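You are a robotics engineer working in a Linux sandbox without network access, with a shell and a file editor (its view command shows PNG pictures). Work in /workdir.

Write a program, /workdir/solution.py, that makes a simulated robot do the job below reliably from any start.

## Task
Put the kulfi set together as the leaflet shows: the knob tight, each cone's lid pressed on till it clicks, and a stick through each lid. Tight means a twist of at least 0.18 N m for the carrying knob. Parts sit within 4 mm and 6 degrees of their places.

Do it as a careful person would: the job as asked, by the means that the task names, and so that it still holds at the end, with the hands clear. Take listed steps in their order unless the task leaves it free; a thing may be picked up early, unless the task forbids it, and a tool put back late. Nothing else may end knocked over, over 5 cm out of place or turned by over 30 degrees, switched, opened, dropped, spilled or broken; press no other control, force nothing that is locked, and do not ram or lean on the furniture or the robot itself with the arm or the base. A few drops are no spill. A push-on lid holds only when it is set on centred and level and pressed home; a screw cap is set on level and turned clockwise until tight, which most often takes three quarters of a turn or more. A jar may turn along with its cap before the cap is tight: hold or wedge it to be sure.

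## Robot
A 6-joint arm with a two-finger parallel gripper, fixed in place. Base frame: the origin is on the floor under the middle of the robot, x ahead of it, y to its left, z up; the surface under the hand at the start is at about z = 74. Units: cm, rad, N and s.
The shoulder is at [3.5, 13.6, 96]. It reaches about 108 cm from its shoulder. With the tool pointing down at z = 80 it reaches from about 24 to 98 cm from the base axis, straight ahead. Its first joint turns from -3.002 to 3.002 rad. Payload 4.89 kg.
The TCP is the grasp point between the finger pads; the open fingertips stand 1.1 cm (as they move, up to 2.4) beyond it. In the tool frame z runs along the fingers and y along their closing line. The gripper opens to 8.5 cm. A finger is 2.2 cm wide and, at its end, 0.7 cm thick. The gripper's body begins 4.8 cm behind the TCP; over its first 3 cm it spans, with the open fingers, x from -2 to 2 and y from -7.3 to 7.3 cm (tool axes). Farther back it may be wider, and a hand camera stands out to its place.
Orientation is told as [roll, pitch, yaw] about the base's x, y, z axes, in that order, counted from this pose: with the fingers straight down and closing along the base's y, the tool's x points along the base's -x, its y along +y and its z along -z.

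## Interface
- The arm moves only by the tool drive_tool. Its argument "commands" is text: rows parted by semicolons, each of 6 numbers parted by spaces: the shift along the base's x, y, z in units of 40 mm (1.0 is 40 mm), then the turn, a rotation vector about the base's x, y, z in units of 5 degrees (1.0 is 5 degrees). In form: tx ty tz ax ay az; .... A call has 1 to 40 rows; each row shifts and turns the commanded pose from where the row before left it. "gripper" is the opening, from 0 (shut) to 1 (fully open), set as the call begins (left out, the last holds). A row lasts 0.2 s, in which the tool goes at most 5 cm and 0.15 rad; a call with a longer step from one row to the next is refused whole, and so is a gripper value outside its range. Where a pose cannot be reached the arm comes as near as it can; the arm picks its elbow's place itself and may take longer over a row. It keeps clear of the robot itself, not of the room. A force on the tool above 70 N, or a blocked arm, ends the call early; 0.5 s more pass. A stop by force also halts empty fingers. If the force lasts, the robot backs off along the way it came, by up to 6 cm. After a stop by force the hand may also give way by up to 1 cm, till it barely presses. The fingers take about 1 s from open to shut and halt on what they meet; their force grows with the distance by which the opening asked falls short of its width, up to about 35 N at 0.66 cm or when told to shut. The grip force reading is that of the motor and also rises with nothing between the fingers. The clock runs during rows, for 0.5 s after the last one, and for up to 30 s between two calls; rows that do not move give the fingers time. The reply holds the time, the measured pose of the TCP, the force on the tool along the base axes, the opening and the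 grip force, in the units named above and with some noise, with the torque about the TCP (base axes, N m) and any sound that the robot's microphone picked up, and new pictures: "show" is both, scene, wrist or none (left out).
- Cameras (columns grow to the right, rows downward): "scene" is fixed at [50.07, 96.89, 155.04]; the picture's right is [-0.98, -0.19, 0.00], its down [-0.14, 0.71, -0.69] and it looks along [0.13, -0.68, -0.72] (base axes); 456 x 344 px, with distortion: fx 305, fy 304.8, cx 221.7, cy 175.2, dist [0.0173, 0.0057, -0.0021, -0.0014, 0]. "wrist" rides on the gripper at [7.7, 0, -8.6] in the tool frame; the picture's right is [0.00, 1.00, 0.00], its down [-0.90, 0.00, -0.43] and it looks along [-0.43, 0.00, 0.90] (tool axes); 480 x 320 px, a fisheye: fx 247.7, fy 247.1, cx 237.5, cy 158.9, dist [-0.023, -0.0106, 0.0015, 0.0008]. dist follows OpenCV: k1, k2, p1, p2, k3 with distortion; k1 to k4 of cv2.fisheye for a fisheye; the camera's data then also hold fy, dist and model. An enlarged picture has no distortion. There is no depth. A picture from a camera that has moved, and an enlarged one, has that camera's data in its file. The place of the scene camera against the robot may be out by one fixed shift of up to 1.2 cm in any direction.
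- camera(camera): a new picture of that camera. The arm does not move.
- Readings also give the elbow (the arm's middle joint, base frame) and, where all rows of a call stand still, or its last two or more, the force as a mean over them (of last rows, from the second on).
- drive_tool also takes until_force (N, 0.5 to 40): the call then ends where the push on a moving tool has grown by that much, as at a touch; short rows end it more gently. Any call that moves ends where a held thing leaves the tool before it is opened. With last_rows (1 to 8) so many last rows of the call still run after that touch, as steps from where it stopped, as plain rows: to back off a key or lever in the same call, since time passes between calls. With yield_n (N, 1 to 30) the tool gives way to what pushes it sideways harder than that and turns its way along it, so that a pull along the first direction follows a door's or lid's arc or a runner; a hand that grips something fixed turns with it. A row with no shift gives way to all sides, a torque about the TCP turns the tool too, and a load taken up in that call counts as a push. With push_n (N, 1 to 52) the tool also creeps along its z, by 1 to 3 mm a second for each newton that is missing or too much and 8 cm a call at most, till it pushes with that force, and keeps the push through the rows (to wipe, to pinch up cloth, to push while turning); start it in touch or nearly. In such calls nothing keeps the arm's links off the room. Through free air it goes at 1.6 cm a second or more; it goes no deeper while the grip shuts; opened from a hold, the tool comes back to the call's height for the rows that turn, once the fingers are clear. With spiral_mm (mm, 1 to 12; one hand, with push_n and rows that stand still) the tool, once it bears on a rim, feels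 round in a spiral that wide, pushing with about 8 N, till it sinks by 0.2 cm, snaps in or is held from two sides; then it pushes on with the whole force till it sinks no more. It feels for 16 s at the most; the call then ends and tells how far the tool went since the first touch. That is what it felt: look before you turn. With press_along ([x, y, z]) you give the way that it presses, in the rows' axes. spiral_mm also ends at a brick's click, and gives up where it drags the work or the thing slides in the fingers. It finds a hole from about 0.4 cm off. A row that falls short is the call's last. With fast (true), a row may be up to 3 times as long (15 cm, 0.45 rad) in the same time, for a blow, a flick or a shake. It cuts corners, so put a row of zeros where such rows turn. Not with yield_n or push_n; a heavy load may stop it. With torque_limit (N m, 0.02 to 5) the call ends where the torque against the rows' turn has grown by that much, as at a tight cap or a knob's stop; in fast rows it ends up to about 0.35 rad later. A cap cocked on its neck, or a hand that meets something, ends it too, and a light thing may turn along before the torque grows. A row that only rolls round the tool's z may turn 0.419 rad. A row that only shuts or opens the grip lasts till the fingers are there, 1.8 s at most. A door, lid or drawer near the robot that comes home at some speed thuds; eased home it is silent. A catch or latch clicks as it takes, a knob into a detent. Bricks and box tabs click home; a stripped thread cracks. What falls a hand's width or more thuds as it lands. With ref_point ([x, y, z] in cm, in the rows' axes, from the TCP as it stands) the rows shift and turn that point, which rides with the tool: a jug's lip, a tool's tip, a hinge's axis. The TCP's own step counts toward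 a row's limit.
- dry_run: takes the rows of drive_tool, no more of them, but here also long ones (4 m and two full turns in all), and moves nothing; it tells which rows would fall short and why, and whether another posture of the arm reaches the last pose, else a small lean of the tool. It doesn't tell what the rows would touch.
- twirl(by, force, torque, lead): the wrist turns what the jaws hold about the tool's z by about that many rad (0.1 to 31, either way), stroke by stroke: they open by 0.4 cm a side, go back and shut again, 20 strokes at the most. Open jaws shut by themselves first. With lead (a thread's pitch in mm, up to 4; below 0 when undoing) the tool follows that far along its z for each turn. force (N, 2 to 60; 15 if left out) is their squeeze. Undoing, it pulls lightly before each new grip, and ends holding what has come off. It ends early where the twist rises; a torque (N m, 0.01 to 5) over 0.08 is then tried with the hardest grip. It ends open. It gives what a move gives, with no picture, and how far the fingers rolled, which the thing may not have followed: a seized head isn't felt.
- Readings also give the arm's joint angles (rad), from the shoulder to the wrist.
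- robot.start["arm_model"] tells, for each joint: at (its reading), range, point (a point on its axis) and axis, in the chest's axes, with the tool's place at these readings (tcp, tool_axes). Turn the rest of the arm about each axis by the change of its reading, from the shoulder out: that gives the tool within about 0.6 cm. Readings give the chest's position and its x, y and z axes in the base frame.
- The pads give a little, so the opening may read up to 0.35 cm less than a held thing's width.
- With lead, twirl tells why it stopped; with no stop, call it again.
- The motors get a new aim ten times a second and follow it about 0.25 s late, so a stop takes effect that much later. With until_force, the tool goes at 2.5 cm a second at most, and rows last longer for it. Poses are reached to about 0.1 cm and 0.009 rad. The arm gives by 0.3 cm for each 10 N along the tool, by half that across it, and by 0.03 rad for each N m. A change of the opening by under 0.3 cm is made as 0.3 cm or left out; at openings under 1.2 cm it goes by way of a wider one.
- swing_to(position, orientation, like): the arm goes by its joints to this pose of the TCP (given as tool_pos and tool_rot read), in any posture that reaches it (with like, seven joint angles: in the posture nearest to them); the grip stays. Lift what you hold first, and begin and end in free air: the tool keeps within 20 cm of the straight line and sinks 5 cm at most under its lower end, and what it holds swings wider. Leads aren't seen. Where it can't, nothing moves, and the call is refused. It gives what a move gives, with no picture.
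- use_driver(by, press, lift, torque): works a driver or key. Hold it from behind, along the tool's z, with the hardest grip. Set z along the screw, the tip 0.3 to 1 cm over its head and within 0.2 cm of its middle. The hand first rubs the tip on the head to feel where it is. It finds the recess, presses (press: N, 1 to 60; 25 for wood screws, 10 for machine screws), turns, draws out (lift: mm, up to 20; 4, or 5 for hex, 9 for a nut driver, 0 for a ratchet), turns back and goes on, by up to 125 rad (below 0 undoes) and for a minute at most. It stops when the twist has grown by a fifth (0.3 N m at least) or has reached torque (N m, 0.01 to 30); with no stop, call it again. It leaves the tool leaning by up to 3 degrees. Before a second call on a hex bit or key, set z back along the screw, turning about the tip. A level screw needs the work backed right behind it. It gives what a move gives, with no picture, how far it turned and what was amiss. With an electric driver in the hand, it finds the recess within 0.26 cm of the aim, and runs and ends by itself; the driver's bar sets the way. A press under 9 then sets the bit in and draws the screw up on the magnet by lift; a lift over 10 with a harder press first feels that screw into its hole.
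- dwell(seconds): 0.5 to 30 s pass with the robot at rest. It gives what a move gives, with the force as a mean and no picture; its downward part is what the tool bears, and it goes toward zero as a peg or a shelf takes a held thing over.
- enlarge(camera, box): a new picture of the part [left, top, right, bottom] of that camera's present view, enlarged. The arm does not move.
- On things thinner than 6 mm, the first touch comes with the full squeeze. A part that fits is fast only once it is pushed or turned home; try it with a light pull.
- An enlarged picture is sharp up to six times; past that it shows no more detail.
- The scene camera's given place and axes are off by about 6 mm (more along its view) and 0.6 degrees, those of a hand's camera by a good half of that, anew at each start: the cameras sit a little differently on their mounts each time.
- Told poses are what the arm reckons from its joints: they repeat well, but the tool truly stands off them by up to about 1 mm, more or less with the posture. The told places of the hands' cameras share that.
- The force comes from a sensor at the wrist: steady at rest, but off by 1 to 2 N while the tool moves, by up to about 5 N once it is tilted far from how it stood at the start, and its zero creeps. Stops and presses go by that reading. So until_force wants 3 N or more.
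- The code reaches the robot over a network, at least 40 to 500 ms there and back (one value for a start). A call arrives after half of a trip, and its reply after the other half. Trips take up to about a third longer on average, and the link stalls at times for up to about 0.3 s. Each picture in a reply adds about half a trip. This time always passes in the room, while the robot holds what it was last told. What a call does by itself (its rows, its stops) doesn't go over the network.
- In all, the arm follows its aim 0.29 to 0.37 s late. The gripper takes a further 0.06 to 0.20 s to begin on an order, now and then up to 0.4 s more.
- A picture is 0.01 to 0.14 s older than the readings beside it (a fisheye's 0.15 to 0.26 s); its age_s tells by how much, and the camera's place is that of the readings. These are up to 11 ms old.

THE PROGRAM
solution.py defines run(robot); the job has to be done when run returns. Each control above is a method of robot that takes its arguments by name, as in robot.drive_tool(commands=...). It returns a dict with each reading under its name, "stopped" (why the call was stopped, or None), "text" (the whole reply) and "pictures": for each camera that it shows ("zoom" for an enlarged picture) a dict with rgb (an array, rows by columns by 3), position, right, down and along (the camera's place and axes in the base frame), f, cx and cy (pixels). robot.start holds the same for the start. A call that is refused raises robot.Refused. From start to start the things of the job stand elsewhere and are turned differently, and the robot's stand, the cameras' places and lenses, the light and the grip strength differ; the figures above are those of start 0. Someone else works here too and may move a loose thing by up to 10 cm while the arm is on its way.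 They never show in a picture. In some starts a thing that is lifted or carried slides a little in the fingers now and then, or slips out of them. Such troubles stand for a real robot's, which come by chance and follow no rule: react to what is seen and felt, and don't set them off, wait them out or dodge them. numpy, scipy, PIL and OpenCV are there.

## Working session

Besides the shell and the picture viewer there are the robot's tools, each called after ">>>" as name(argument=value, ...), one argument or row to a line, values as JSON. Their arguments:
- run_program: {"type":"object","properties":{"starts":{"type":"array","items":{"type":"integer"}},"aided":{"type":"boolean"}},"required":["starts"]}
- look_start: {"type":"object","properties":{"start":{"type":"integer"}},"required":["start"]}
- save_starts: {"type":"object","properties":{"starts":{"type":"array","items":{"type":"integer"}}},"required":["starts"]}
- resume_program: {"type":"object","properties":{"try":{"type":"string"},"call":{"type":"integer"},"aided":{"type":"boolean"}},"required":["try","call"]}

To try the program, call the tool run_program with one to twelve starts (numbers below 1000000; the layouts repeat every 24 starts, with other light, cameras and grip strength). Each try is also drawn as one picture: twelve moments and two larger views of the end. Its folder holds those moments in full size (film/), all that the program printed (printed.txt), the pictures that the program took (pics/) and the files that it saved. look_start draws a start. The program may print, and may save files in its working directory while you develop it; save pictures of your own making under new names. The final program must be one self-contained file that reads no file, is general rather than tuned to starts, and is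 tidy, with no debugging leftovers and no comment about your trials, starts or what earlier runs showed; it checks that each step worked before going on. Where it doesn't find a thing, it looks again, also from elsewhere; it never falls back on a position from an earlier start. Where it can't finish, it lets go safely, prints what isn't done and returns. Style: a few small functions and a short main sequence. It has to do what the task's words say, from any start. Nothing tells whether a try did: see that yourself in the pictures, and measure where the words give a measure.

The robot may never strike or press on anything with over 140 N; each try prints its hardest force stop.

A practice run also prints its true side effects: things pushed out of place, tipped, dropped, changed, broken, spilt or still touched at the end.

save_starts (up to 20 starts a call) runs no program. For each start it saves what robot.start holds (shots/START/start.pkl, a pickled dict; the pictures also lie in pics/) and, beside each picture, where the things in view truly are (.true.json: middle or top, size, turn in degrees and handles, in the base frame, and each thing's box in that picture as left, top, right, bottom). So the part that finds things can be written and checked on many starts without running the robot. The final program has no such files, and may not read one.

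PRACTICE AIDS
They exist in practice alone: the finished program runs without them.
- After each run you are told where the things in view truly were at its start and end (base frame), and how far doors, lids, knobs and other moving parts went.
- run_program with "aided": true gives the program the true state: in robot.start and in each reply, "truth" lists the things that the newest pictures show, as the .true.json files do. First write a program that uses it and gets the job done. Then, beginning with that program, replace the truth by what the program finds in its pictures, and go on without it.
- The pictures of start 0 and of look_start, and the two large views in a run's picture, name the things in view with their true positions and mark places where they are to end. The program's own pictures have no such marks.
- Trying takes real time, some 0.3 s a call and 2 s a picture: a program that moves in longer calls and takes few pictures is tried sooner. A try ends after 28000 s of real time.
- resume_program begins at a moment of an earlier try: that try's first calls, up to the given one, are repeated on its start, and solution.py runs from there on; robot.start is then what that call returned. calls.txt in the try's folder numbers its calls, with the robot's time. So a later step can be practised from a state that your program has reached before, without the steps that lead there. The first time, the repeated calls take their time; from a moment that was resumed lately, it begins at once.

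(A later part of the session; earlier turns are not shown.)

>>> run_program(
  starts=[77,78,79,80,81,82,83,84,85,86,87,89],
)

```text
start 77: the program ran to its end; ended at 1134 s after 495 calls; force stops 0; side effects: none; picture: runs/031_start77/film.png
truly, at the start (base frame, cm): carrier base middle [66.7, 12.8, 79.1], turned -85.0 degrees; cone rack middle [53.9, 40.8, 77.9], turned 141.0 degrees; kulfi cone middle [41.3, -10.5, 78.1], turned -104.0 degrees; bamboo stick middle [76.8, 43.9, 81.5], turned -81.0 degrees; kulfi cone middle [50.9, 5.3, 78.1], turned -146.0 degrees; bamboo stick middle [77.5, 39.9, 81.5], turned -81.0 degrees; kulfi cone middle [77.6, -5.7, 78.1], turned -23.0 degrees; bamboo stick middle [78.1, 36.0, 81.5], turned -81.0 degrees; kulfi cone middle [81.2, -17.4, 78.1], turned 142.0 degrees; bamboo stick middle [80.5, 44.9, 81.5], turned -81.0 degrees; kulfi cone middle [85.2, 3.6, 78.1], turned -72.0 degrees; bamboo stick middle [81.2, 40.5, 81.5], turned -81.0 degrees; kulfi cone middle [89.2, -7.2, 78.1], turned -89.0 degrees; bamboo stick middle [81.8, 37.0, 81.5], turned -81.0 degrees; carrying knob middle [68.1, 57.1, 75.5], turned 62.0 degrees; cone lid middle [39.0, 3.2, 75.0], turned 139.0 degrees
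truly, at the end (base frame, cm): carrier base middle [66.7, 12.8, 79.1], turned -85.0 degrees; cone rack middle [66.8, 12.9, 78.9], turned 95.0 degrees; kulfi cone middle [71.3, 13.2, 79.1], turned -56.0 degrees; bamboo stick middle [71.8, 7.1, 82.4], turned -123.0 degrees; kulfi cone middle [62.4, 12.5, 79.1], turned -125.0 degrees; bamboo stick middle [62.4, 12.4, 82.4], turned -41.0 degrees; kulfi cone middle [71.8, 7.0, 79.1], turned -64.0 degrees; bamboo stick middle [71.3, 13.2, 82.4], turned -112.0 degrees; kulfi cone middle [70.6, 19.4, 79.1], turned -124.0 degrees; bamboo stick middle [61.8, 18.6, 82.4], turned -108.0 degrees; kulfi cone middle [62.9, 6.3, 79.1], turned -143.0 degrees; bamboo stick middle [63.0, 6.2, 82.4], turned -166.0 degrees; kulfi cone middle [61.9, 18.6, 79.1], turned -127.0 degrees; bamboo stick middle [70.6, 19.4, 82.4], turned -151.0 degrees; carrying knob middle [66.7, 12.8, 84.4], turned 24.0 degrees; cone lid middle [71.3, 13.2, 83.4], turned 159.0 degrees
The kulfi set is put together.

start 78: the program ran to its end; ended at 1336 s after 530 calls; force stops 0; side effects: none; picture: runs/031_start78/film.png
truly, at the start (base frame, cm): carrier base middle [77.1, 17.7, 79.1], turned -88.0 degrees; cone rack middle [62.4, 48.0, 77.9], turned -30.0 degrees; kulfi cone middle [96.3, 27.8, 78.1], turned 176.0 degrees; bamboo stick middle [80.8, 39.9, 81.5], turned -58.0 degrees; kulfi cone middle [56.0, -3.2, 78.1], turned -25.0 degrees; bamboo stick middle [82.9, 36.5, 81.5], turned -58.0 degrees; kulfi cone middle [67.4, -25.8, 78.1], turned 43.0 degrees; bamboo stick middle [85.0, 33.1, 81.5], turned -58.0 degrees; kulfi cone middle [96.4, 4.8, 78.1], turned 82.0 degrees; bamboo stick middle [83.8, 42.2,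 81.5], turned -58.0 degrees; kulfi cone middle [70.2, -8.7, 78.1], turned 120.0 degrees; bamboo stick middle [86.1, 38.5, 81.5], turned -58.0 degrees; kulfi cone middle [78.0, -7.8, 78.1], turned -172.0 degrees; bamboo stick middle [88.0, 35.5, 81.5], turned -58.0 degrees; carrying knob middle [94.5, 47.7, 75.5], turned 35.0 degrees; cone lid middle [59.5, 15.0, 75.0], turned -87.0 degrees
truly, at the end (base frame, cm): carrier base middle [77.2, 17.7, 79.1], turned -88.0 degrees; cone rack middle [77.2, 17.7, 78.9], turned -88.0 degrees; kulfi cone middle [72.6, 23.6, 79.1], turned 103.0 degrees; bamboo stick middle [81.6, 17.8, 82.4], turned -65.0 degrees; kulfi cone middle [81.6, 17.8, 79.1], turned -5.0 degrees; bamboo stick middle [72.8, 17.5, 82.4], turned -40.0 degrees; kulfi cone middle [81.9, 11.6, 79.1], turned 15.0 degrees; bamboo stick middle [81.9, 11.6, 82.4], turned -65.0 degrees; kulfi cone middle [73.0, 11.4, 79.1], turned 156.0 degrees; bamboo stick middle [81.4, 24.0, 82.4], turned -22.0 degrees; kulfi cone middle [72.8, 17.5, 79.1], turned 137.0 degrees; bamboo stick middle [73.0, 11.4, 82.4], turned -22.0 degrees; kulfi cone middle [81.4, 24.0, 79.1], turned -95.0 degrees; bamboo stick middle [72.7, 23.6, 82.4], turned -66.0 degrees; carrying knob middle [77.2, 17.7, 84.4], turned 24.0 degrees; cone lid middle [72.8, 17.5, 83.4], turned -79.0 degrees
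lid: it sits askew
The kulfi set is put together.

start 79: the program ran to its end; ended at 2800 s after 1188 calls; force stops 0; side effects: none; picture: runs/031_start79/film.png
truly, at the start (base frame, cm): carrier base middle [62.3, 24.3, 79.1], turned 9.0 degrees; cone rack middle [56.5, 47.4, 77.9], turned -92.0 degrees; kulfi cone middle [69.0, -20.4, 78.1], turned 124.0 degrees; bamboo stick middle [80.6, 51.6, 81.5], turned -77.0 degrees; kulfi cone middle [79.5, 21.3, 78.1], turned -11.0 degrees; bamboo stick middle [81.5, 47.7, 81.5], turned -77.0 degrees; kulfi cone middle [40.2, 4.1, 78.1], turned -145.0 degrees; bamboo stick middle [82.4, 43.8, 81.5], turned -77.0 degrees; kulfi cone middle [68.9, -0.6, 78.1], turned 97.0 degrees; bamboo stick middle [84.2, 52.9, 81.5], turned -77.0 degrees; kulfi cone middle [57.5, -8.8, 78.1], turned 123.0 degrees; bamboo stick middle [85.2, 48.6, 81.5], turned -77.0 degrees; kulfi cone middle [85.0, -13.9, 78.1], turned 29.0 degrees; bamboo stick middle [86.0, 45.1, 81.5], turned -77.0 degrees; carrying knob middle [70.1, 50.2, 75.5], turned 70.0 degrees; cone lid middle [52.4, 7.7, 75.0], turned 33.0 degrees
truly, at the end (base frame, cm): carrier base middle [62.3, 24.3, 79.1], turned 9.0 degrees; cone rack middle [62.3, 24.3, 78.9], turned -171.0 degrees; kulfi cone middle [69.2, 20.9, 79.1], turned 163.0 degrees; bamboo stick middle [61.7, 28.6, 82.4], turned -27.0 degrees; kulfi cone middle [55.5, 27.5, 79.1], turned -15.0 degrees; bamboo stick middle [81.0, 47.7, 81.5], turned -84.0 degrees; kulfi cone middle [63.0, 19.9, 79.1], turned 167.0 degrees; bamboo stick middle [62.9, 19.9, 82.4], turned -174.0 degrees; kulfi cone middle [57.0, 18.9, 79.1], turned 122.0 degrees; bamboo stick middle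 [55.5, 27.6, 82.4], turned 78.0 degrees; kulfi cone middle [61.7, 28.7, 79.1], turned -122.0 degrees; bamboo stick middle [69.2, 20.9, 82.4], turned -127.0 degrees; kulfi cone middle [67.8, 29.6, 79.1], turned 53.0 degrees; bamboo stick middle [56.9, 18.9, 82.4], turned -148.0 degrees; carrying knob middle [62.3, 24.3, 84.4], turned 35.0 degrees; cone lid middle [61.7, 28.7, 83.4], turned 116.0 degrees
stick: stopped in row 5: the held thing left the tool; the c
stick: stopped in row 14: the held thing left the tool; the 
stick: none is in sight and in reach
stick: none is in sight and in reach
stick: none is in sight and in reach
stick: the fingers did not close on it
stick: none is in sight and in reach
stick: none is in sight and in reach
stick: none is in sight and in reach
stick: none is in sight and in reach
Not done: a stick could not be fitted.

start 80: the program ran to its end; ended at 2555 s after 957 calls; force stops 0; side effects: none; picture: runs/031_start80/film.png
truly, at the start (base frame, cm): carrier base middle [64.6, 13.8, 79.1], turned -81.0 degrees; cone rack middle [52.1, 47.5, 77.9], turned 162.0 degrees; kulfi cone middle [62.7, -7.2, 78.1], turned 159.0 degrees; bamboo stick middle [71.4, 46.2, 81.5], turned -93.0 degrees; kulfi cone middle [74.3, -7.5, 78.1], turned 86.0 degrees; bamboo stick middle [71.2, 42.2, 81.5], turned -93.0 degrees; kulfi cone middle [77.4, -23.3, 78.1], turned 95.0 degrees; bamboo stick middle [71.1, 38.2, 81.5], turned -93.0 degrees; kulfi cone middle [83.8, 28.2, 78.1], turned 1.0 degrees; bamboo stick middle [75.2, 46.4, 81.5], turned -93.0 degrees; kulfi cone middle [83.0, 18.7, 78.1], turned 152.0 degrees; bamboo stick middle [75.0, 42.0, 81.5], turned -93.0 degrees; kulfi cone middle [85.8, -25.1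, 78.1], turned 164.0 degrees; bamboo stick middle [74.9, 38.4, 81.5], turned -93.0 degrees; carrying knob middle [85.6, 35.9, 75.5], turned -133.0 degrees; cone lid middle [82.9, 5.5, 75.0], turned -103.0 degrees
truly, at the end (base frame, cm): carrier base middle [64.6, 13.8, 79.1], turned -81.0 degrees; cone rack middle [64.7, 13.7, 78.9], turned 100.0 degrees; kulfi cone middle [59.4, 19.1, 79.1], turned -35.0 degrees; bamboo stick middle [68.1, 20.6, 82.4], turned -103.0 degrees; kulfi cone middle [69.1, 14.4, 79.1], turned 98.0 degrees; bamboo stick middle [60.4, 13.0, 82.4], turned -120.0 degrees; kulfi cone middle [60.4, 12.9, 79.1], turned 120.0 degrees; bamboo stick middle [69.1, 14.4, 82.4], turned -120.0 degrees; kulfi cone middle [68.0, 20.6, 79.1], turned 56.0 degrees; bamboo stick middle [59.4, 19.1, 82.4], turned -105.0 degrees; kulfi cone middle [70.0, 8.3, 79.1], turned 102.0 degrees; bamboo stick middle [61.3, 6.9, 82.4], turned -164.0 degrees; kulfi cone middle [61.4, 6.9, 79.1], turned 137.0 degrees; bamboo stick middle [70.1, 8.3, 82.4], turned -162.0 degrees; carrying knob middle [64.6, 13.8, 84.4], turned 176.0 degrees; cone lid middle [59.4, 19.1, 83.4], turned -90.0 degrees
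cone: the cone is not where it was expected
cone: it is not in the fingers
cone: stopped in row 25: the held thing left the tool; the c
cone: none is in sight and in reach
lid: it sits askew
The kulfi set is put together.

start 81: the program ran to its end; ended at 1214 s after 500 calls; force stops 0; side effects: none; picture: runs/031_start81/film.png
truly, at the start (base frame, cm): carrier base middle [81.9, 23.1, 79.1], turned 180.0 degrees; cone rack middle [52.7, 39.0, 77.9], turned 16.0 degrees; kulfi cone middle [64.4, 9.6, 78.1], turned -167.0 degrees; bamboo stick middle [85.6, 44.2, 81.5], turned -77.0 degrees; kulfi cone middle [55.7, 6.7, 78.1], turned -135.0 degrees; bamboo stick middle [86.5, 40.3, 81.5], turned -77.0 degrees; kulfi cone middle [81.9, -30.2, 78.1], turned 37.0 degrees; bamboo stick middle [87.4, 36.4, 81.5], turned -77.0 degrees; kulfi cone middle [63.2, -7.3, 78.1], turned 176.0 degrees; bamboo stick middle [89.2, 45.5, 81.5], turned -77.0 degrees; kulfi cone middle [74.1, 9.0, 78.1], turned -132.0 degrees; bamboo stick middle [90.2, 41.2, 81.5], turned -77.0 degrees; kulfi cone middle [95.9, -10.8, 78.1], turned -90.0 degrees; bamboo stick middle [91.0, 37.7, 81.5], turned -77.0 degrees; carrying knob middle [62.0, 60.3, 75.5], turned -77.0 degrees; cone lid middle [82.8, -5.9, 75.0], turned -32.0 degrees
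truly, at the end (base frame, cm): carrier base middle [81.9, 23.1, 79.1], turned 180.0 degrees; cone rack middle [82.0, 23.2, 78.9], turned 0.0 degrees; kulfi cone middle [75.8, 18.8, 79.1], turned -168.0 degrees; bamboo stick middle [75.8, 18.7, 82.4], turned -111.0 degrees; kulfi cone middle [81.9, 18.8, 79.1], turned -58.0 degrees; bamboo stick middle [82.1, 27.6, 82.4], turned -21.0 degrees; kulfi cone middle [75.8, 27.6, 79.1], turned 78.0 degrees; bamboo stick middle [81.9, 18.9, 82.4], turned -7.0 degrees; kulfi cone middle [82.0, 27.6, 79.1], turned -93.0 degrees; bamboo stick middle [88.2, 27.6, 82.4], turned -90.0 degrees; kulfi cone middle [88.1, 18.7, 79.1], turned -133.0 degrees; bamboo stick middle [75.8, 27.6, 82.4], turned -135.0 degrees; kulfi cone middle [88.2, 27.6, 79.1], turned -62.0 degrees; bamboo stick middle [88.2, 18.7, 82.4], turned -139.0 degrees; carrying knob middle [81.9, 23.1, 84.4], turned -110.0 degrees; cone lid middle [75.8, 27.6, 83.4], turned -5.0 degrees
The kulfi set is put together.

start 82: the program ran to its end; ended at 1209 s after 525 calls; force stops 0; side effects: none; picture: runs/031_start82/film.png
truly, at the start (base frame, cm): carrier base middle [68.3, 23.5, 79.1], turned -82.0 degrees; cone rack middle [65.2, 49.5, 77.9], turned -69.0 degrees; kulfi cone middle [84.8, 33.0, 78.1], turned -117.0 degrees; bamboo stick middle [81.3, 50.3, 81.5], turned -97.0 degrees; kulfi cone middle [51.5, 0.1, 78.1], turned -128.0 degrees; bamboo stick middle [80.9, 46.3, 81.5], turned -97.0 degrees; kulfi cone middle [92.2, 12.3, 78.1], turned 14.0 degrees; bamboo stick middle [80.4, 42.3, 81.5], turned -97.0 degrees; kulfi cone middle [94.6, 33.4, 78.1], turned 60.0 degrees; bamboo stick middle [85.2, 50.3, 81.5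], turned -97.0 degrees; kulfi cone middle [87.3, -4.8, 78.1], turned -58.0 degrees; bamboo stick middle [84.6, 45.9, 81.5], turned -97.0 degrees; kulfi cone middle [93.8, 5.0, 78.1], turned 30.0 degrees; bamboo stick middle [84.2, 42.3, 81.5], turned -97.0 degrees; carrying knob middle [93.2, 52.3, 75.5], turned 91.0 degrees; cone lid middle [68.9, 2.1, 75.0], turned 18.0 degrees
truly, at the end (base frame, cm): carrier base middle [68.3, 23.5, 79.1], turned -82.0 degrees; cone rack middle [68.3, 23.6, 78.9], turned -82.0 degrees; kulfi cone middle [73.6, 18.1, 79.1], turned 172.0 degrees; bamboo stick middle [71.9, 30.4, 82.4], turned -106.0 degrees; kulfi cone middle [72.7, 24.2, 79.1], turned -101.0 degrees; bamboo stick middle [63.9, 22.9, 82.4], turned -106.0 degrees; kulfi cone middle [71.8, 30.4, 79.1], turned 110.0 degrees; bamboo stick middle [72.7, 24.2, 82.4], turned -125.0 degrees; kulfi cone middle [63.1, 29.0, 79.1], turned -8.0 degrees; bamboo stick middle [63.1, 29.0, 82.4], turned -106.0 degrees; kulfi cone middle [64.0, 22.9, 79.1], turned -32.0 degrees; bamboo stick middle [64.9, 16.9, 82.4], turned -125.0 degrees; kulfi cone middle [64.9, 16.8, 79.1], turned 99.0 degrees; bamboo stick middle [73.7, 18.1, 82.4], turned -148.0 degrees; carrying knob middle [68.3, 23.5, 84.4], turned 5.0 degrees; cone lid middle [73.6, 18.1, 83.4], turned 46.0 degrees
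The kulfi set is put together.

start 83: the program ran to its end; ended at 861 s after 344 calls; force stops 0; side effects: none; picture: runs/031_start83/film.png
truly, at the start (base frame, cm): carrier base middle [60.9, 17.9, 79.1], turned 40.0 degrees; cone rack middle [56.9, 44.2, 77.9], turned -22.0 degrees; kulfi cone middle [63.1, -24.1, 78.1], turned -25.0 degrees; bamboo stick middle [80.9, 41.7, 81.5], turned -79.0 degrees; kulfi cone middle [86.2, -0.7, 78.1], turned 81.0 degrees; bamboo stick middle [81.6, 37.8, 81.5], turned -79.0 degrees; kulfi cone middle [57.7, -5.7, 78.1], turned 12.0 degrees; bamboo stick middle [82.4, 33.9, 81.5], turned -79.0 degrees; kulfi cone middle [80.1, 14.7, 78.1], turned -80.0 degrees; bamboo stick middle [84.5, 42.8, 81.5], turned -79.0 degrees; kulfi cone middle [70.7, 0.1, 78.1], turned 16.0 degrees; bamboo stick middle [85.3, 38.5, 81.5], turned -79.0 degrees; kulfi cone middle [74.8, -28.1, 78.1], turned -68.0 degrees; bamboo stick middle [86.0, 35.0, 81.5], turned -79.0 degrees; carrying knob middle [87.2, 51.6, 75.5], turned -127.0 degrees; cone lid middle [74.5, -14.7, 75.0], turned 85.0 degrees
truly, at the end (base frame, cm): carrier base middle [60.9, 17.9, 79.1], turned 40.0 degrees; cone rack middle [60.9, 17.9, 78.9], turned 41.0 degrees; kulfi cone middle [63.1, -24.1, 78.1], turned -25.0 degrees; bamboo stick middle [80.9, 41.7, 81.5], turned -79.0 degrees; kulfi cone middle [86.2, -0.7, 78.1], turned 81.0 degrees; bamboo stick middle [81.6, 37.8, 81.5], turned -79.0 degrees; kulfi cone middle [57.7, -5.7, 78.1], turned 12.0 degrees; bamboo stick middle [82.4, 33.9, 81.5], turned -79.0 degrees; kulfi cone middle [80.1, 14.7, 78.1], turned -80.0 degrees; bamboo stick middle [84.5, 42.8, 81.5],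 turned -79.0 degrees; kulfi cone middle [70.7, 0.1, 78.1], turned 16.0 degrees; bamboo stick middle [85.3, 38.5, 81.5], turned -79.0 degrees; kulfi cone middle [74.8, -28.1, 78.1], turned -68.0 degrees; bamboo stick middle [86.0, 35.0, 81.5], turned -79.0 degrees; carrying knob middle [93.7, 3.0, 75.6], turned 25.0 degrees; cone lid middle [74.5, -14.7, 75.0], turned 85.0 degrees
knob: stopped in row 24: the held thing left the tool; the c
knob: none is in sight and in reach
knob: none is in sight and in reach
knob: none is in sight and in reach
knob: none is in sight and in reach
knob: none is in sight and in reach
knob: none is in sight and in reach
knob: none is in sight and in reach
Not done: a knob could not be fitted.

start 84: the program ran to its end; ended at 4870 s after 1830 calls; force stops 0; side effects: none; picture: runs/031_start84/film.png
truly, at the start (base frame, cm): carrier base middle [60.9, 18.5, 79.1], turned -86.0 degrees; cone rack middle [61.7, 55.6, 77.9], turned -140.0 degrees; kulfi cone middle [75.5, 16.7, 78.1], turned -160.0 degrees; bamboo stick middle [78.8, 37.5, 81.5], turned -112.0 degrees; kulfi cone middle [84.2, 20.1, 78.1], turned 47.0 degrees; bamboo stick middle [77.2, 33.8, 81.5], turned -112.0 degrees; kulfi cone middle [94.0, -11.6, 78.1], turned -87.0 degrees; bamboo stick middle [75.7, 30.1, 81.5], turned -112.0 degrees; kulfi cone middle [83.5, 9.0, 78.1], turned 3.0 degrees; bamboo stick middle [82.4, 36.5, 81.5], turned -112.0 degrees; kulfi cone middle [67.5, -13.5, 78.1], turned -174.0 degrees; bamboo stick middle [80.8, 32.4, 81.5], turned -112.0 degrees; kulfi cone middle [79.5, -15.2, 78.1], turned 15.0 degrees; bamboo stick middle [79.4, 29.1, 81.5], turned -112.0 degrees; carrying knob middle [43.5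, 16.3, 75.5], turned -137.0 degrees; cone lid middle [81.5, -5.6, 75.0], turned 55.0 degrees
truly, at the end (base frame, cm): carrier base middle [60.9, 18.5, 79.1], turned -86.0 degrees; cone rack middle [60.9, 18.5, 78.9], turned -86.0 degrees; kulfi cone middle [65.3, 18.8, 79.1], turned -158.0 degrees; bamboo stick middle [64.9, 25.1, 82.4], turned -111.0 degrees; kulfi cone middle [64.9, 25.1, 79.1], turned 110.0 degrees; bamboo stick middle [77.0, 33.9, 81.5], turned -104.0 degrees; kulfi cone middle [57.0, 12.0, 79.1], turned -8.0 degrees; bamboo stick middle [65.3, 18.8, 82.4], turned -130.0 degrees; kulfi cone middle [65.8, 12.7, 79.1], turned -53.0 degrees; bamboo stick middle [57.0, 12.1, 82.4], turned -109.0 degrees; kulfi cone middle [56.2, 24.4, 79.1], turned -114.0 degrees; bamboo stick middle [65.9, 12.6, 82.4], turned -151.0 degrees; kulfi cone middle [56.6, 18.2, 79.1], turned 32.0 degrees; bamboo stick middle [56.6, 18.1, 82.4], turned -153.0 degrees; carrying knob middle [60.9, 18.5, 84.4], turned -144.0 degrees; cone lid middle [56.2, 24.4, 83.4], turned 93.0 degrees
cone: stopped in row 7: the held thing left the tool; the co
cone: none is in sight and in reach
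cone: none is in sight and in reach
cone: none is in sight and in reach
cone: none is in sight and in reach
cone: none is in sight and in reach
cone: none is in sight and in reach
stick: stopped in row 5: the held thing left the tool; the c
stick: the fingers did not close on it
stick: the fingers did not close on it
stick: none is in sight and in reach
stick: none is in sight and in reach
stick: none is in sight and in reach
stick: the fingers did not close on it
stick: none is in sight and in reach
stick: none is in sight and in reach
stick: none is in sight and in reach
stick: none is in sight and in reach
Not done: a stick could not be fitted.

start 85: the program ran to its end; ended at 2085 s after 878 calls; force stops 1, the hardest at 84 N; side effects: none; picture: runs/031_start85/film.png
truly, at the start (base frame, cm): carrier base middle [55.0, 20.7, 79.1], turned -152.0 degrees; cone rack middle [45.1, 49.5, 77.9], turned 162.0 degrees; kulfi cone middle [82.6, 0.4, 78.1], turned -48.0 degrees; bamboo stick middle [72.4, 49.9, 81.5], turned -91.0 degrees; kulfi cone middle [75.7, -9.0, 78.1], turned 46.0 degrees; bamboo stick middle [72.3, 45.9, 81.5], turned -91.0 degrees; kulfi cone middle [83.4, -10.1, 78.1], turned -109.0 degrees; bamboo stick middle [72.2, 41.9, 81.5], turned -91.0 degrees; kulfi cone middle [34.5, 12.1, 78.1], turned 18.0 degrees; bamboo stick middle [76.3, 50.3, 81.5], turned -91.0 degrees; kulfi cone middle [69.1, -28.4, 78.1], turned -147.0 degrees; bamboo stick middle [76.1, 45.8, 81.5], turned -91.0 degrees; kulfi cone middle [72.2, 13.4, 78.1], turned -14.0 degrees; bamboo stick middle [76.0, 42.3, 81.5], turned -91.0 degrees; carrying knob middle [76.0, 59.4, 75.5], turned 101.0 degrees; cone lid middle [78.6, 21.8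, 75.0], turned 42.0 degrees
truly, at the end (base frame, cm): carrier base middle [55.0, 20.8, 79.1], turned -152.0 degrees; cone rack middle [55.1, 20.8, 78.9], turned -151.0 degrees; kulfi cone middle [47.6, 21.7, 79.1], turned -19.0 degrees; bamboo stick middle [62.7, 19.8, 82.4], turned -98.0 degrees; kulfi cone middle [62.7, 19.9, 79.1], turned 76.0 degrees; bamboo stick middle [53.0, 24.7, 82.4], turned -89.0 degrees; kulfi cone middle [58.3, 27.5, 79.2], turned 7.0 degrees; bamboo stick middle [57.3, 16.9, 82.4], turned -157.0 degrees; bamboo stick middle [47.6, 21.6, 82.4], turned -95.0 degrees; kulfi cone middle [51.7, 13.9, 79.1], turned -94.0 degrees; bamboo stick middle [58.4, 27.8, 82.4], turned -52.0 degrees; kulfi cone middle [53.0, 24.6, 79.1], turned -56.0 degrees; bamboo stick middle [51.7, 14.0, 82.4], turned -141.0 degrees; carrying knob middle [55.0, 20.8, 84.4], turned 74.0 degrees; cone lid middle [47.6, 21.7, 83.4], turned 42.0 degrees; cone lid middle [62.7, 19.9, 83.4], turned 106.0 degrees
cone: the cone is not where it was expected
lid: it sits askew
stick: stopped in row 7: the held thing left the tool; the c
stick: none is in sight and in reach
stick: it met nothing
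stick: it met nothing
The kulfi set is put together.

start 86: the program ran to its end; ended at 1811 s after 761 calls; force stops 0; side effects: none; picture: runs/031_start86/film.png
truly, at the start (base frame, cm): carrier base middle [62.9, 23.7, 79.1], turned 158.0 degrees; cone rack middle [50.0, 51.7, 77.9], turned -145.0 degrees; kulfi cone middle [39.6, 8.7, 78.1], turned -81.0 degrees; bamboo stick middle [75.8, 49.5, 81.5], turned -87.0 degrees; kulfi cone middle [58.7, -13.4, 78.1], turned 18.0 degrees; bamboo stick middle [76.0, 45.5, 81.5], turned -87.0 degrees; kulfi cone middle [67.6, -25.5, 78.1], turned 95.0 degrees; bamboo stick middle [76.3, 41.5, 81.5], turned -87.0 degrees; kulfi cone middle [70.5, -10.3, 78.1], turned -6.0 degrees; bamboo stick middle [79.6, 50.1, 81.5], turned -87.0 degrees; kulfi cone middle [80.2, 25.3, 78.1], turned 106.0 degrees; bamboo stick middle [79.8, 45.7, 81.5], turned -87.0 degrees; kulfi cone middle [56.3, -24.6, 78.1], turned 14.0 degrees; bamboo stick middle [80.1, 42.1, 81.5], turned -87.0 degrees; carrying knob middle [77.4, 61.2, 75.5], turned 165.0 degrees; cone lid middle [49.0, -0.2, 75.0], turned -133.0 degrees
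truly, at the end (base frame, cm): carrier base middle [62.9, 23.7, 79.1], turned 158.0 degrees; cone rack middle [62.9, 23.7, 78.9], turned 158.0 degrees; kulfi cone middle [67.1, 17.3, 79.1], turned -36.0 degrees; bamboo stick middle [70.5, 25.4, 82.4], turned -107.0 degrees; kulfi cone middle [64.6, 27.8, 79.1], turned 98.0 degrees; bamboo stick middle [61.4, 19.7, 82.4], turned -59.0 degrees; kulfi cone middle [59.0, 30.1, 79.1], turned 118.0 degrees; bamboo stick middle [64.6, 27.7, 82.4], turned -58.0 degrees; kulfi cone middle [70.4, 25.4, 79.1], turned 17.0 degrees; bamboo stick middle [55.6, 22.0, 82.4], turned -108.0 degrees; kulfi cone middle [55.6, 21.9, 79.1], turned 97.0 degrees; bamboo stick middle [67.1, 17.3, 82.4], turned -151.0 degrees; kulfi cone middle [61.3, 19.6, 79.1], turned 108.0 degrees; bamboo stick middle [59.0, 30.1, 82.4], turned 90.0 degrees; carrying knob middle [62.9, 23.7, 84.4], turned 122.0 degrees; cone lid middle [70.4, 25.4, 83.4], turned -107.0 degrees
cone: the cone is not where it was expected
cone: it is not in the fingers
stick: stopped in row 18: the held thing left the tool; the 
The kulfi set is put together.

start 87: the program ran to its end; ended at 1697 s after 599 calls; force stops 0; side effects: none; picture: runs/031_start87/film.png
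truly, at the start (base frame, cm): carrier base middle [54.1, 18.4, 79.1], turned 88.0 degrees; cone rack middle [56.5, 42.8, 77.9], turned 165.0 degrees; kulfi cone middle [69.4, 16.8, 78.1], turned 174.0 degrees; bamboo stick middle [72.2, 38.1, 81.5], turned -71.0 degrees; kulfi cone middle [70.4, 6.8, 78.1], turned 77.0 degrees; bamboo stick middle [73.5, 34.3, 81.5], turned -71.0 degrees; kulfi cone middle [43.5, -21.8, 78.1], turned 110.0 degrees; bamboo stick middle [74.8, 30.5, 81.5], turned -71.0 degrees; kulfi cone middle [71.5, -5.5, 78.1], turned 151.0 degrees; bamboo stick middle [75.6, 39.7, 81.5], turned -71.0 degrees; kulfi cone middle [55.9, -8.0, 78.1], turned 74.0 degrees; bamboo stick middle [77.1, 35.5, 81.5], turned -71.0 degrees; kulfi cone middle [80.0, -0.8, 78.1], turned -72.0 degrees; bamboo stick middle [78.2, 32.1, 81.5], turned -71.0 degrees; carrying knob middle [74.1, 47.8, 75.5], turned 121.0 degrees; cone lid middle [46.1, -3.7, 75.0], turned -129.0 degrees
truly, at the end (base frame, cm): carrier base middle [54.0, 18.5, 79.1], turned 88.0 degrees; cone rack middle [54.1, 18.4, 78.9], turned 87.0 degrees; kulfi cone middle [58.8, 24.5, 79.1], turned -134.0 degrees; bamboo stick middle [58.2, 12.1, 82.4], turned -95.0 degrees; kulfi cone middle [58.2, 12.1, 79.1], turned 18.0 degrees; bamboo stick middle [49.7, 18.5, 82.4], turned -12.0 degrees; kulfi cone middle [58.5, 18.2, 79.1], turned 168.0 degrees; bamboo stick middle [58.5, 18.2, 82.4], turned -55.0 degrees; kulfi cone middle [49.4, 12.4, 79.1], turned -138.0 degrees; bamboo stick middle [50.0, 24.9, 82.4], turned -79.0 degrees; kulfi cone middle [49.7, 18.6, 79.1], turned 113.0 degrees; bamboo stick middle [49.3, 12.5, 82.4], turned -26.0 degrees; kulfi cone middle [50.0, 24.9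, 79.1], turned 14.0 degrees; bamboo stick middle [58.8, 24.4, 82.4], turned -11.0 degrees; carrying knob middle [54.0, 18.5, 84.4], turned 10.0 degrees; cone lid middle [58.5, 18.2, 83.4], turned -101.0 degrees
knob: stopped in row 17: the held thing left the tool; the c
The kulfi set is put together.

start 89: the program ran to its end; ended at 2978 s after 1232 calls; force stops 1, the hardest at 70 N; side effects: none; picture: runs/031_start89/film.png
truly, at the start (base frame, cm): carrier base middle [78.3, 29.6, 79.1], turned 5.0 degrees; cone rack middle [78.8, 73.7, 77.9], turned -83.0 degrees; kulfi cone middle [62.6, 38.1, 78.1], turned -158.0 degrees; bamboo stick middle [77.0, 56.2, 81.5], turned -113.0 degrees; kulfi cone middle [80.3, 14.1, 78.1], turned -13.0 degrees; bamboo stick middle [75.4, 52.5, 81.5], turned -113.0 degrees; kulfi cone middle [91.3, -1.7, 78.1], turned 88.0 degrees; bamboo stick middle [73.8, 48.8, 81.5], turned -113.0 degrees; kulfi cone middle [59.6, 25.3, 78.1], turned 96.0 degrees; bamboo stick middle [80.6, 55.1, 81.5], turned -113.0 degrees; kulfi cone middle [85.1, 6.6, 78.1], turned 178.0 degrees; bamboo stick middle [78.9, 51.0, 81.5], turned -113.0 degrees; kulfi cone middle [82.6, -5.2, 78.1], turned -101.0 degrees; bamboo stick middle [77.5, 47.7, 81.5], turned -113.0 degrees; carrying knob middle [55.2, 45.6, 75.5], turned 31.0 degrees; cone lid middle [80.1, -15.2, 75.0], turned -48.0 degrees
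truly, at the end (base frame, cm): carrier base middle [78.2, 29.6, 79.1], turned 5.0 degrees; cone rack middle [78.3, 29.6, 78.9], turned 5.0 degrees; kulfi cone middle [77.8, 33.9, 79.1], turned -111.0 degrees; bamboo stick middle [71.7, 33.4, 82.4], turned -96.0 degrees; kulfi cone middle [72.6, 24.7, 79.1], turned -5.0 degrees; bamboo stick middle [72.6, 24.7, 82.4], turned -130.0 degrees; kulfi cone middle [71.8, 33.4, 79.1], turned 126.0 degrees; bamboo stick middle [78.6, 25.2, 82.4], turned -37.0 degrees; kulfi cone middle [78.7, 25.2, 79.1], turned 157.0 degrees; bamboo stick middle [84.1, 34.5, 82.4], turned -116.0 degrees; kulfi cone middle [84.9, 25.7, 79.1], turned -174.0 degrees; bamboo stick middle [85.0, 25.7, 82.4], turned -130.0 degrees; kulfi cone middle [84.1, 34.5, 79.1], turned 92.0 degrees; bamboo stick middle [77.9, 34.0, 82.4], turned -88.0 degrees; carrying knob middle [78.2, 29.6, 84.4], turned 6.0 degrees; cone lid middle [71.8, 33.4, 83.4], turned 0.0 degrees
cone: stopped in row 8: the held thing left the tool; the co
cone: none is in sight and in reach
cone: none is in sight and in reach
cone: none is in sight and in reach
cone: none is in sight and in reach
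cone: none is in sight and in reach
lid: stopped in row 5: the held thing left the tool; the com
lid: it sits askew
lid: it sits askew
stick: stopped in row 5: the held thing left the tool; the c
stick: the fingers did not close on it
The kulfi set is put together.
```

```bash
cd /workdir; python3 ev.py 031 | cut -c1-150 | head -150
```

```text
== 031_start77
  OK t1132]
== 031_start78
  [54 t127] pick KNOB 95.4,47.9,74.0 tilt 48 spin -0.3 room 0.8
  [58 t138] #4 measure knob q=0.97 94.45,47.75,74.00 d 0.65,-0.18,-0.72 -1,-0,-1
  [66 t163] #6 inspect knob q=0.39 52.77,-33.00,78.46 d 0.07,0.12,-0.08 -0,0,-0
  [338 t889] PRINT lid: it sits askew
  [345 t901] lowered lid 0.58 off 0.00,-0.03
  OK t1333]
== 031_start79
  [382 t907] STOP 81.32,48.01,91.74 0,0,0 0.0  row 5: the held thing left the tool; the commanded pos
  [382 t909] PRINT stick: stopped in row 5: the held thing left the tool; the commanded pose is now the measured one
  [423 t1002] HUNT 0 stick 81.4,48.0,79.2 q=0.22 90.5,44.6,74.2 axis -0.84,0.55,0.00
  [431 t1021] HUNT 1 stick 82.4,45.2,76.0 q=0.30 80.7,47.8,84.3 axis 0.39,-0.81,0.44
  [439 t1041] HUNT 2 stick 73.6,50.0,84.0 q=0.07 81.3,42.6,74.2 axis -0.87,0.49,0.00
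  [447 t1061] HUNT 3 stick 59.2,25.2,84.0 q=0.13 52.1,25.4,74.2 axis 0.98,0.22,0.00
  [455 t1082] HUNT 4 stick 68.0,20.4,82.0 q=0.12 58.4,22.8,74.2 axis 1.00,0.02,0.00
  [455 t1082] SURVEY bssss
  [537 t1267] STOP 80.92,29.27,105.22 -0,-1,0 0.0 thud, thud row 14: the held thing left the tool; the commanded po
  [537 t1271] PRINT stick: stopped in row 14: the held thing left the tool; the commanded pose is now the measured one
  [578 t1361] HUNT 5 stick 81.1,48.1,79.2 q=0.18 78.7,46.3,74.2 axis 0.85,0.52,0.00
  [586 t1381] HUNT 6 stick 84.0,47.2,76.0 q=0.18 91.2,55.7,74.2 axis -0.79,-0.61,0.00
  [594 t1401] HUNT 7 stick 80.0,27.6,74.3 q=0.79 81.1,31.8,74.2 axis -0.19,-0.98,0.00
  [602 t1422] HUNT 8 stick 82.4,48.8,78.0 q=0.17 89.8,53.8,74.2 axis -0.59,-0.81,0.00
  [610 t1441] HUNT 9 stick 72.4,48.4,84.0 q=0.23 80.8,47.6,86.4 axis -0.91,-0.36,0.21
  [618 t1462] HUNT 10 stick 54.8,26.4,82.0 q=0.15 50.8,31.5,74.2 axis 0.92,-0.39,0.00
  [626 t1482] HUNT 11 stick 78.4,39.6,84.0 q=0.09 69.3,44.4,74.2 axis 0.99,-0.11,0.00
  [626 t1482] SURVEY bs s*(81,32)
  [626 t1482] pick STICK 81.1,31.8,74.2 tilt 50 spin -1.6 room 1.5
  [631 t1497] #99 measure stick q=1.00 81.39,33.10,74.20 d 0.84,0.08,1.01 0,0,-0
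  [652 t1558] PRINT stick: none is in sight and in reach
  [701 t1668] HUNT 12 stick 81.4,48.2,79.2 q=0.15 78.9,52.2,74.2 axis 0.86,-0.52,0.00
  [709 t1687] HUNT 13 stick 84.4,46.8,76.0 q=0.19 91.1,56.2,74.2 axis -0.77,-0.63,0.00
  [717 t1706] HUNT 14 stick 74.8,50.0,84.0 q=0.25 67.5,43.1,86.9 axis 0.95,0.31,0.09
  [725 t1725] HUNT 15 stick 83.2,56.8,74.3 q=0.14 87.8,50.7,74.2 axis -0.93,0.37,0.00
  [733 t1744] HUNT 16 stick 76.8,40.0,84.0 q=0.23 70.0,38.7,86.3 axis 0.76,0.63,0.13
  [733 t1744] SURVEY b
  [733 t1744] PRINT stick: none is in sight and in reach
  [782 t1854] HUNT 17 stick 81.2,48.3,79.2 q=0.14 87.9,49.0,74.2 axis -0.85,0.53,0.00
  [790 t1873] HUNT 18 stick 84.4,47.2,76.0 q=0.16 80.0,49.3,74.2 axis 0.61,-0.79,0.00
  [798 t1893] HUNT 19 stick 74.8,50.4,84.0 q=0.25 67.5,43.4,86.3 axis 0.95,0.29,0.13
  [806 t1912] HUNT 20 stick 65.2,27.6,82.0 q=0.10 63.5,34.1,74.2 axis -0.07,-1.00,0.00
  [814 t1932] HUNT 21 stick 76.8,40.4,84.0 q=0.22 69.9,38.8,86.5 axis 0.77,0.62,0.12
  [814 t1932] SURVEY b
  [814 t1932] PRINT stick: none is in sight and in reach
  [863 t2043] HUNT 22 stick 81.0,48.3,79.2 q=0.60 81.0,47.9,78.9 axis -0.05,-0.06,1.00
  [863 t2043] SURVEY bs s*(81,48)
  [872 t2062] PRINT stick: the fingers did not close on it
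  [913 t2155] HUNT 23 stick 81.4,48.3,79.2 q=0.18 78.4,46.3,74.2 axis 0.86,0.51,0.00
  [921 t2174] HUNT 24 stick 84.4,46.8,76.0 q=0.20 90.9,56.5,74.2 axis -0.75,-0.66,0.00
  [929 t2193] HUNT 25 stick 75.2,50.8,84.0 q=0.17 81.8,47.2,74.2 axis -0.47,0.89,0.00
  [937 t2212] HUNT 26 stick 83.6,56.8,74.3 q=0.15 80.2,46.2,74.2 axis 0.34,0.94,0.00
  [945 t2232] HUNT 27 stick 65.6,26.8,82.0 q=0.13 60.4,26.7,74.2 axis 0.92,-0.39,0.00
  [945 t2232] SURVEY b
  [945 t2232] PRINT stick: none is in sight and in reach
  [993 t2341] HUNT 28 stick 81.2,48.2,79.2 q=0.19 91.9,54.4,74.2 axis -0.85,-0.52,0.00
  [1001 t2360] HUNT 29 stick 84.0,47.2,76.0 q=0.18 79.9,47.5,74.2 axis 0.86,0.51,0.00
  [1009 t2379] HUNT 30 stick 74.4,50.4,84.0 q=0.24 67.7,43.5,84.8 axis 0.93,0.28,0.24
  [1017 t2399] HUNT 31 stick 66.0,27.2,82.0 q=0.11 68.6,23.1,74.2 axis -0.96,0.29,0.00
  [1025 t2419] HUNT 32 stick 76.4,40.4,84.0 q=0.08 83.2,43.4,74.2 axis -0.99,0.12,0.00
  [1025 t2419] SURVEY b
  [1025 t2419] PRINT stick: none is in sight and in reach
  [1074 t2530] HUNT 33 stick 81.4,48.3,79.2 q=0.18 90.5,53.5,74.2 axis -0.86,-0.51,0.00
  [1082 t2549] HUNT 34 stick 84.4,47.2,76.0 q=0.19 83.0,42.6,74.2 axis 0.23,0.97,0.00
  [1090 t2569] HUNT 35 stick 74.4,48.4,84.0 q=0.09 81.9,43.1,74.2 axis -0.95,0.33,0.00
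  [1098 t2589] HUNT 36 stick 65.6,28.0,82.0 q=0.10 62.4,34.0,74.2 axis 0.01,-1.00,0.00
  [1106 t2608] HUNT 37 stick 78.8,38.8,84.0 q=0.23 70.9,37.8,85.9 axis 0.70,0.69,0.15
  [1106 t2608] SURVEY b
  [1106 t2608] PRINT stick: none is in sight and in reach
  [1155 t2719] HUNT 38 stick 81.4,48.3,79.2 q=0.20 79.9,47.1,74.2 axis 0.85,0.52,0.00
  [1163 t2738] HUNT 39 stick 84.4,46.8,76.0 q=0.22 88.5,54.3,74.2 axis -0.75,-0.66,0.00
  [1171 t2757] HUNT 40 stick 74.8,50.0,84.0 q=0.24 67.5,43.1,86.1 axis 0.94,0.31,0.15
  [1179 t2776] HUNT 41 stick 83.6,56.8,74.3 q=0.12 80.0,47.0,74.2 axis 0.26,0.96,0.00
  [1187 t2796] HUNT 42 stick 65.6,27.6,82.0 q=0.12 61.9,32.0,74.2 axis 0.20,-0.98,0.00
  [1187 t2796] SURVEY b
  [1187 t2796] PRINT stick: none is in sight and in reach
  [1187 t2796] PRINT Not done: a stick could not be fitted.
== 031_start80
  [47 t116] #2 inspect rack q=0.94F 64.68,13.59,85.66 d -0.07,-0.06,0.81 0,0,-0
  [81 t354] #10 measure cone q=0.18 61.65,-8.05,74.00 d 0.81,-1.04,-0.00 -0,-0,0
  [81 t354] PRINT cone: the cone is not where it was expected
  [121 t456] HUNT 0 cone 65.2,-3.2,76.0 q=0.81 68.9,0.5,75.2 axis -0.70,-0.70,0.10
  [121 t456] SURVEY llllllbsssssscccccc c*(69,0)
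  [121 t456] pick WHOLE[CONE] 68.9,0.5,75.2 tilt 44 spin -1.8 room 2.3
  [134 t496] #13 inspect cone q=0.17 53.43,37.26,78.45 d 1.20,0.06,-1.01 -0,0,-0
  [178 t612] HUNT 1 cone 54.6,37.7,78.1 q=0.40 51.1,35.4,88.0 axis 0.49,0.33,-0.81
  [186 t636] HUNT 2 cone 72.8,41.2,76.0 q=0.18 76.8,44.3,75.2 axis -0.76,-0.65,0.10
  [194 t659] HUNT 3 cone 70.8,20.4,80.0 q=0.15 63.5,23.3,75.2 axis 0.99,-0.03,0.10
  [202 t682] HUNT 4 cone 72.8,7.2,80.0 q=0.24 74.1,6.1,75.2 axis -0.99,-0.07,0.10
  [210 t706] HUNT 5 cone 73.6,48.4,74.3 q=0.29 71.7,39.9,75.2 axis 0.03,0.99,0.10
  [210 t706] SURVEY llllllbsssssscccccc c*(51,35)
  [210 t706] pick WHOLE[CONE] 51.1,35.4,88.0 tilt 32 spin 0.1 room 6.6
  [214 t718] #14 measure cone q=0.41 50.81,35.34,88.03 d 0.22,0.06,0.13 -0,0,1
  [217 t725] #15 measure cone q=0.40 50.84,35.17,88.03 d 0.06,-0.02,0.04 1,-0,-2
  [221 t737] #16 inspect cone q=0.30 38.53,27.56,79.72 d -0.93,0.09,0.49 2,-0,3
  [224 t741] STOP 41.92,26.99,76.67 -0,0,0 0.39  row 13: the held thing left the tool; the commanded po
  [224 t745] PRINT cone: it is not in the fingers
  [265 t854] HUNT 6 cone 54.0,24.0,76.0 q=0.80 56.0,28.3,75.2 axis -0.39,-0.92,0.10
  [265 t854] SURVEY llllllbsssssscccccc c*(56,28)
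  [265 t854] pick WHOLE[CONE] 56.0,28.3,75.2 tilt 15 spin -2.3 room 0.4
  [273 t878] #18 measure cone q=0.40 56.33,28.63,75.20 d 0.67,0.03,-0.04 -0,0,-1
  [277 t890] #19 inspect cone q=0.50 39.52,29.67,79.74 d -1.81,-0.17,0.12 0,-0,3
  [320 t1005] HUNT 7 cone 40.8,31.2,76.0 q=0.77 37.3,27.6,75.2 axis 0.73,0.67,0.10
  [320 t1005] SURVEY llllllbsssssscccccc c*(37,28)
  [320 t1005] pick WHOLE[CONE] 37.3,27.6,75.2 tilt 44 spin 0.2 room 3.2
  [330 t1030] STOP 54.61,41.35,97.62 0,0,-1 0.0 thud row 25: the held thing left the tool; the commanded po
  [330 t1036] PRINT cone: stopped in row 25: the held thing left the tool; the commanded pose is now the measured one
  [371 t1145] HUNT 8 cone 30.4,39.6,74.3 q=0.19 31.2,38.2,75.2 axis -0.30,0.95,0.10
  [379 t1168] HUNT 9 cone 73.2,41.2,76.0 q=0.19 76.9,44.4,75.2 axis -0.76,-0.65,0.10
  [387 t1192] HUNT 10 cone 70.4,21.2,80.0 q=0.18 63.3,23.0,75.2 axis 0.99,0.05,0.10
  [395 t1215] HUNT 11 cone 73.6,48.4,74.3 q=0.29 71.9,39.9,75.2 axis 0.02,1.00,0.10
  [395 t1215] SURVEY llllllbssssssccccc
  [478 t1409] #44 inspect cone q=1.00 61.60,6.48,84.50 d -0.45,0.05,0.00 0,-0,0
  [482 t1419] lowered cone 0.23 off 0.06,-0.08
  [485 t1424] PRINT cone: none is in sight and in reach
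  [525 t1528] HUNT 12 cone 30.4,39.6,74.3 q=0.53 32.4,39.4,75.2 axis -0.97,-0.20,0.10
  [533 t1551] HUNT 13 cone 73.2,41.2,76.0 q=0.18 68.6,42.6,75.2 axis 0.99,-0.04,0.10
  [541 t1574] HUNT 14 cone 73.6,48.4,74.3 q=0.28 71.8,39.9,75.2 axis 0.02,0.99,0.10
  [549 t1599] HUNT 15 cone 30.4,32.4,84.0 q=0.21 31.1,31.8,75.2 axis -0.08,0.99,0.10
  [549 t1599] SURVEY llllllbssssssc c*(32,39)
  [549 t1599] pick WHOLE[CONE] 32.4,39.4,75.2 tilt 44 spin 2.4 room 3.2
  [553 t1614] #47 measure cone q=0.46 32.60,39.46,75.20 d 0.13,-0.20,0.13 -1,0,1
  [560 t1634] #49 inspect cone q=0.12 54.46,37.61,78.47 d 0.36,-0.17,-0.32 -0,0,-0
  [604 t1751] HUNT 16 cone 55.1,38.1,78.1 q=0.73 55.1,38.2,74.0 axis 0.00,0.00,1.00
  [604 t1751] SURVEY llllllbssssssc
  [704 t1963] PRINT lid: it sits askew
  [711 t1975] lowered lid 0.64 off 0.02,0.02
  [766 t2086] #84 inspect lid q=1.00F 61.27,6.75,95.64 d 0.15,-0.06,-0.24 -1,-5,-1
  OK t2552]
== 031_start81
  [50 t113] lowered rack 0.89 off -0.11,0.00
  OK t1212]
== 031_start82
  [44 t94] HUNT 0 cone 94.0,33.6,82.0 q=0.67 94.5,33.7,74.0 axis 0.00,0.00,1.00
  [61 t132] pick KNOB 93.8,53.4,74.0 tilt 48 spin 0.9 room 0.6
  [65 t141] #4 measure knob q=0.91 93.10,52.66,74.00 d 0.61,0.46,-0.67 1,-0,1
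  OK t1207]
== 031_start83
  [57 t136] #4 measure knob q=1.00 87.20,51.58,74.00 d -0.66,-0.03,0.19 -0,0,-1
  [63 t146] STOP 83.68,0.51,95.18 0,0,1 0.0 thud, thud row 24: the held thing left the tool; the commanded po
  [63 t152] PRINT knob: stopped in row 24: the held thing left the tool; the commanded pose is now the measured one
  [103 t252] HUNT 0 knob 94.0,3.0,75.6 q=0.91 94.3,1.6,75.5 axis -0.42,0.91,0.00
  [103 t252] SURVEY llllllbsssssscccccck k*(94,2)
  [103 t252] PRINT knob: none is in sight and in reach
  [143 t353] HUNT 1 knob 93.9,3.0,75.6 q=0.90 94.3,1.5,75.5 axis -0.41,0.91,0.00
  [143 t353] SURVEY llllllbsssssscccccck k*(94,2)
  [143 t353] PRINT knob: none is in sight and in reach
  [183 t453] HUNT 2 knob 94.0,2.9,75.6 q=0.90 94.3,1.5,75.5 axis -0.41,0.91,0.00
  [183 t453] SURVEY llllllbsssssscccccck k*(94,2)
  [183 t453] PRINT knob: none is in sight and in reach
```

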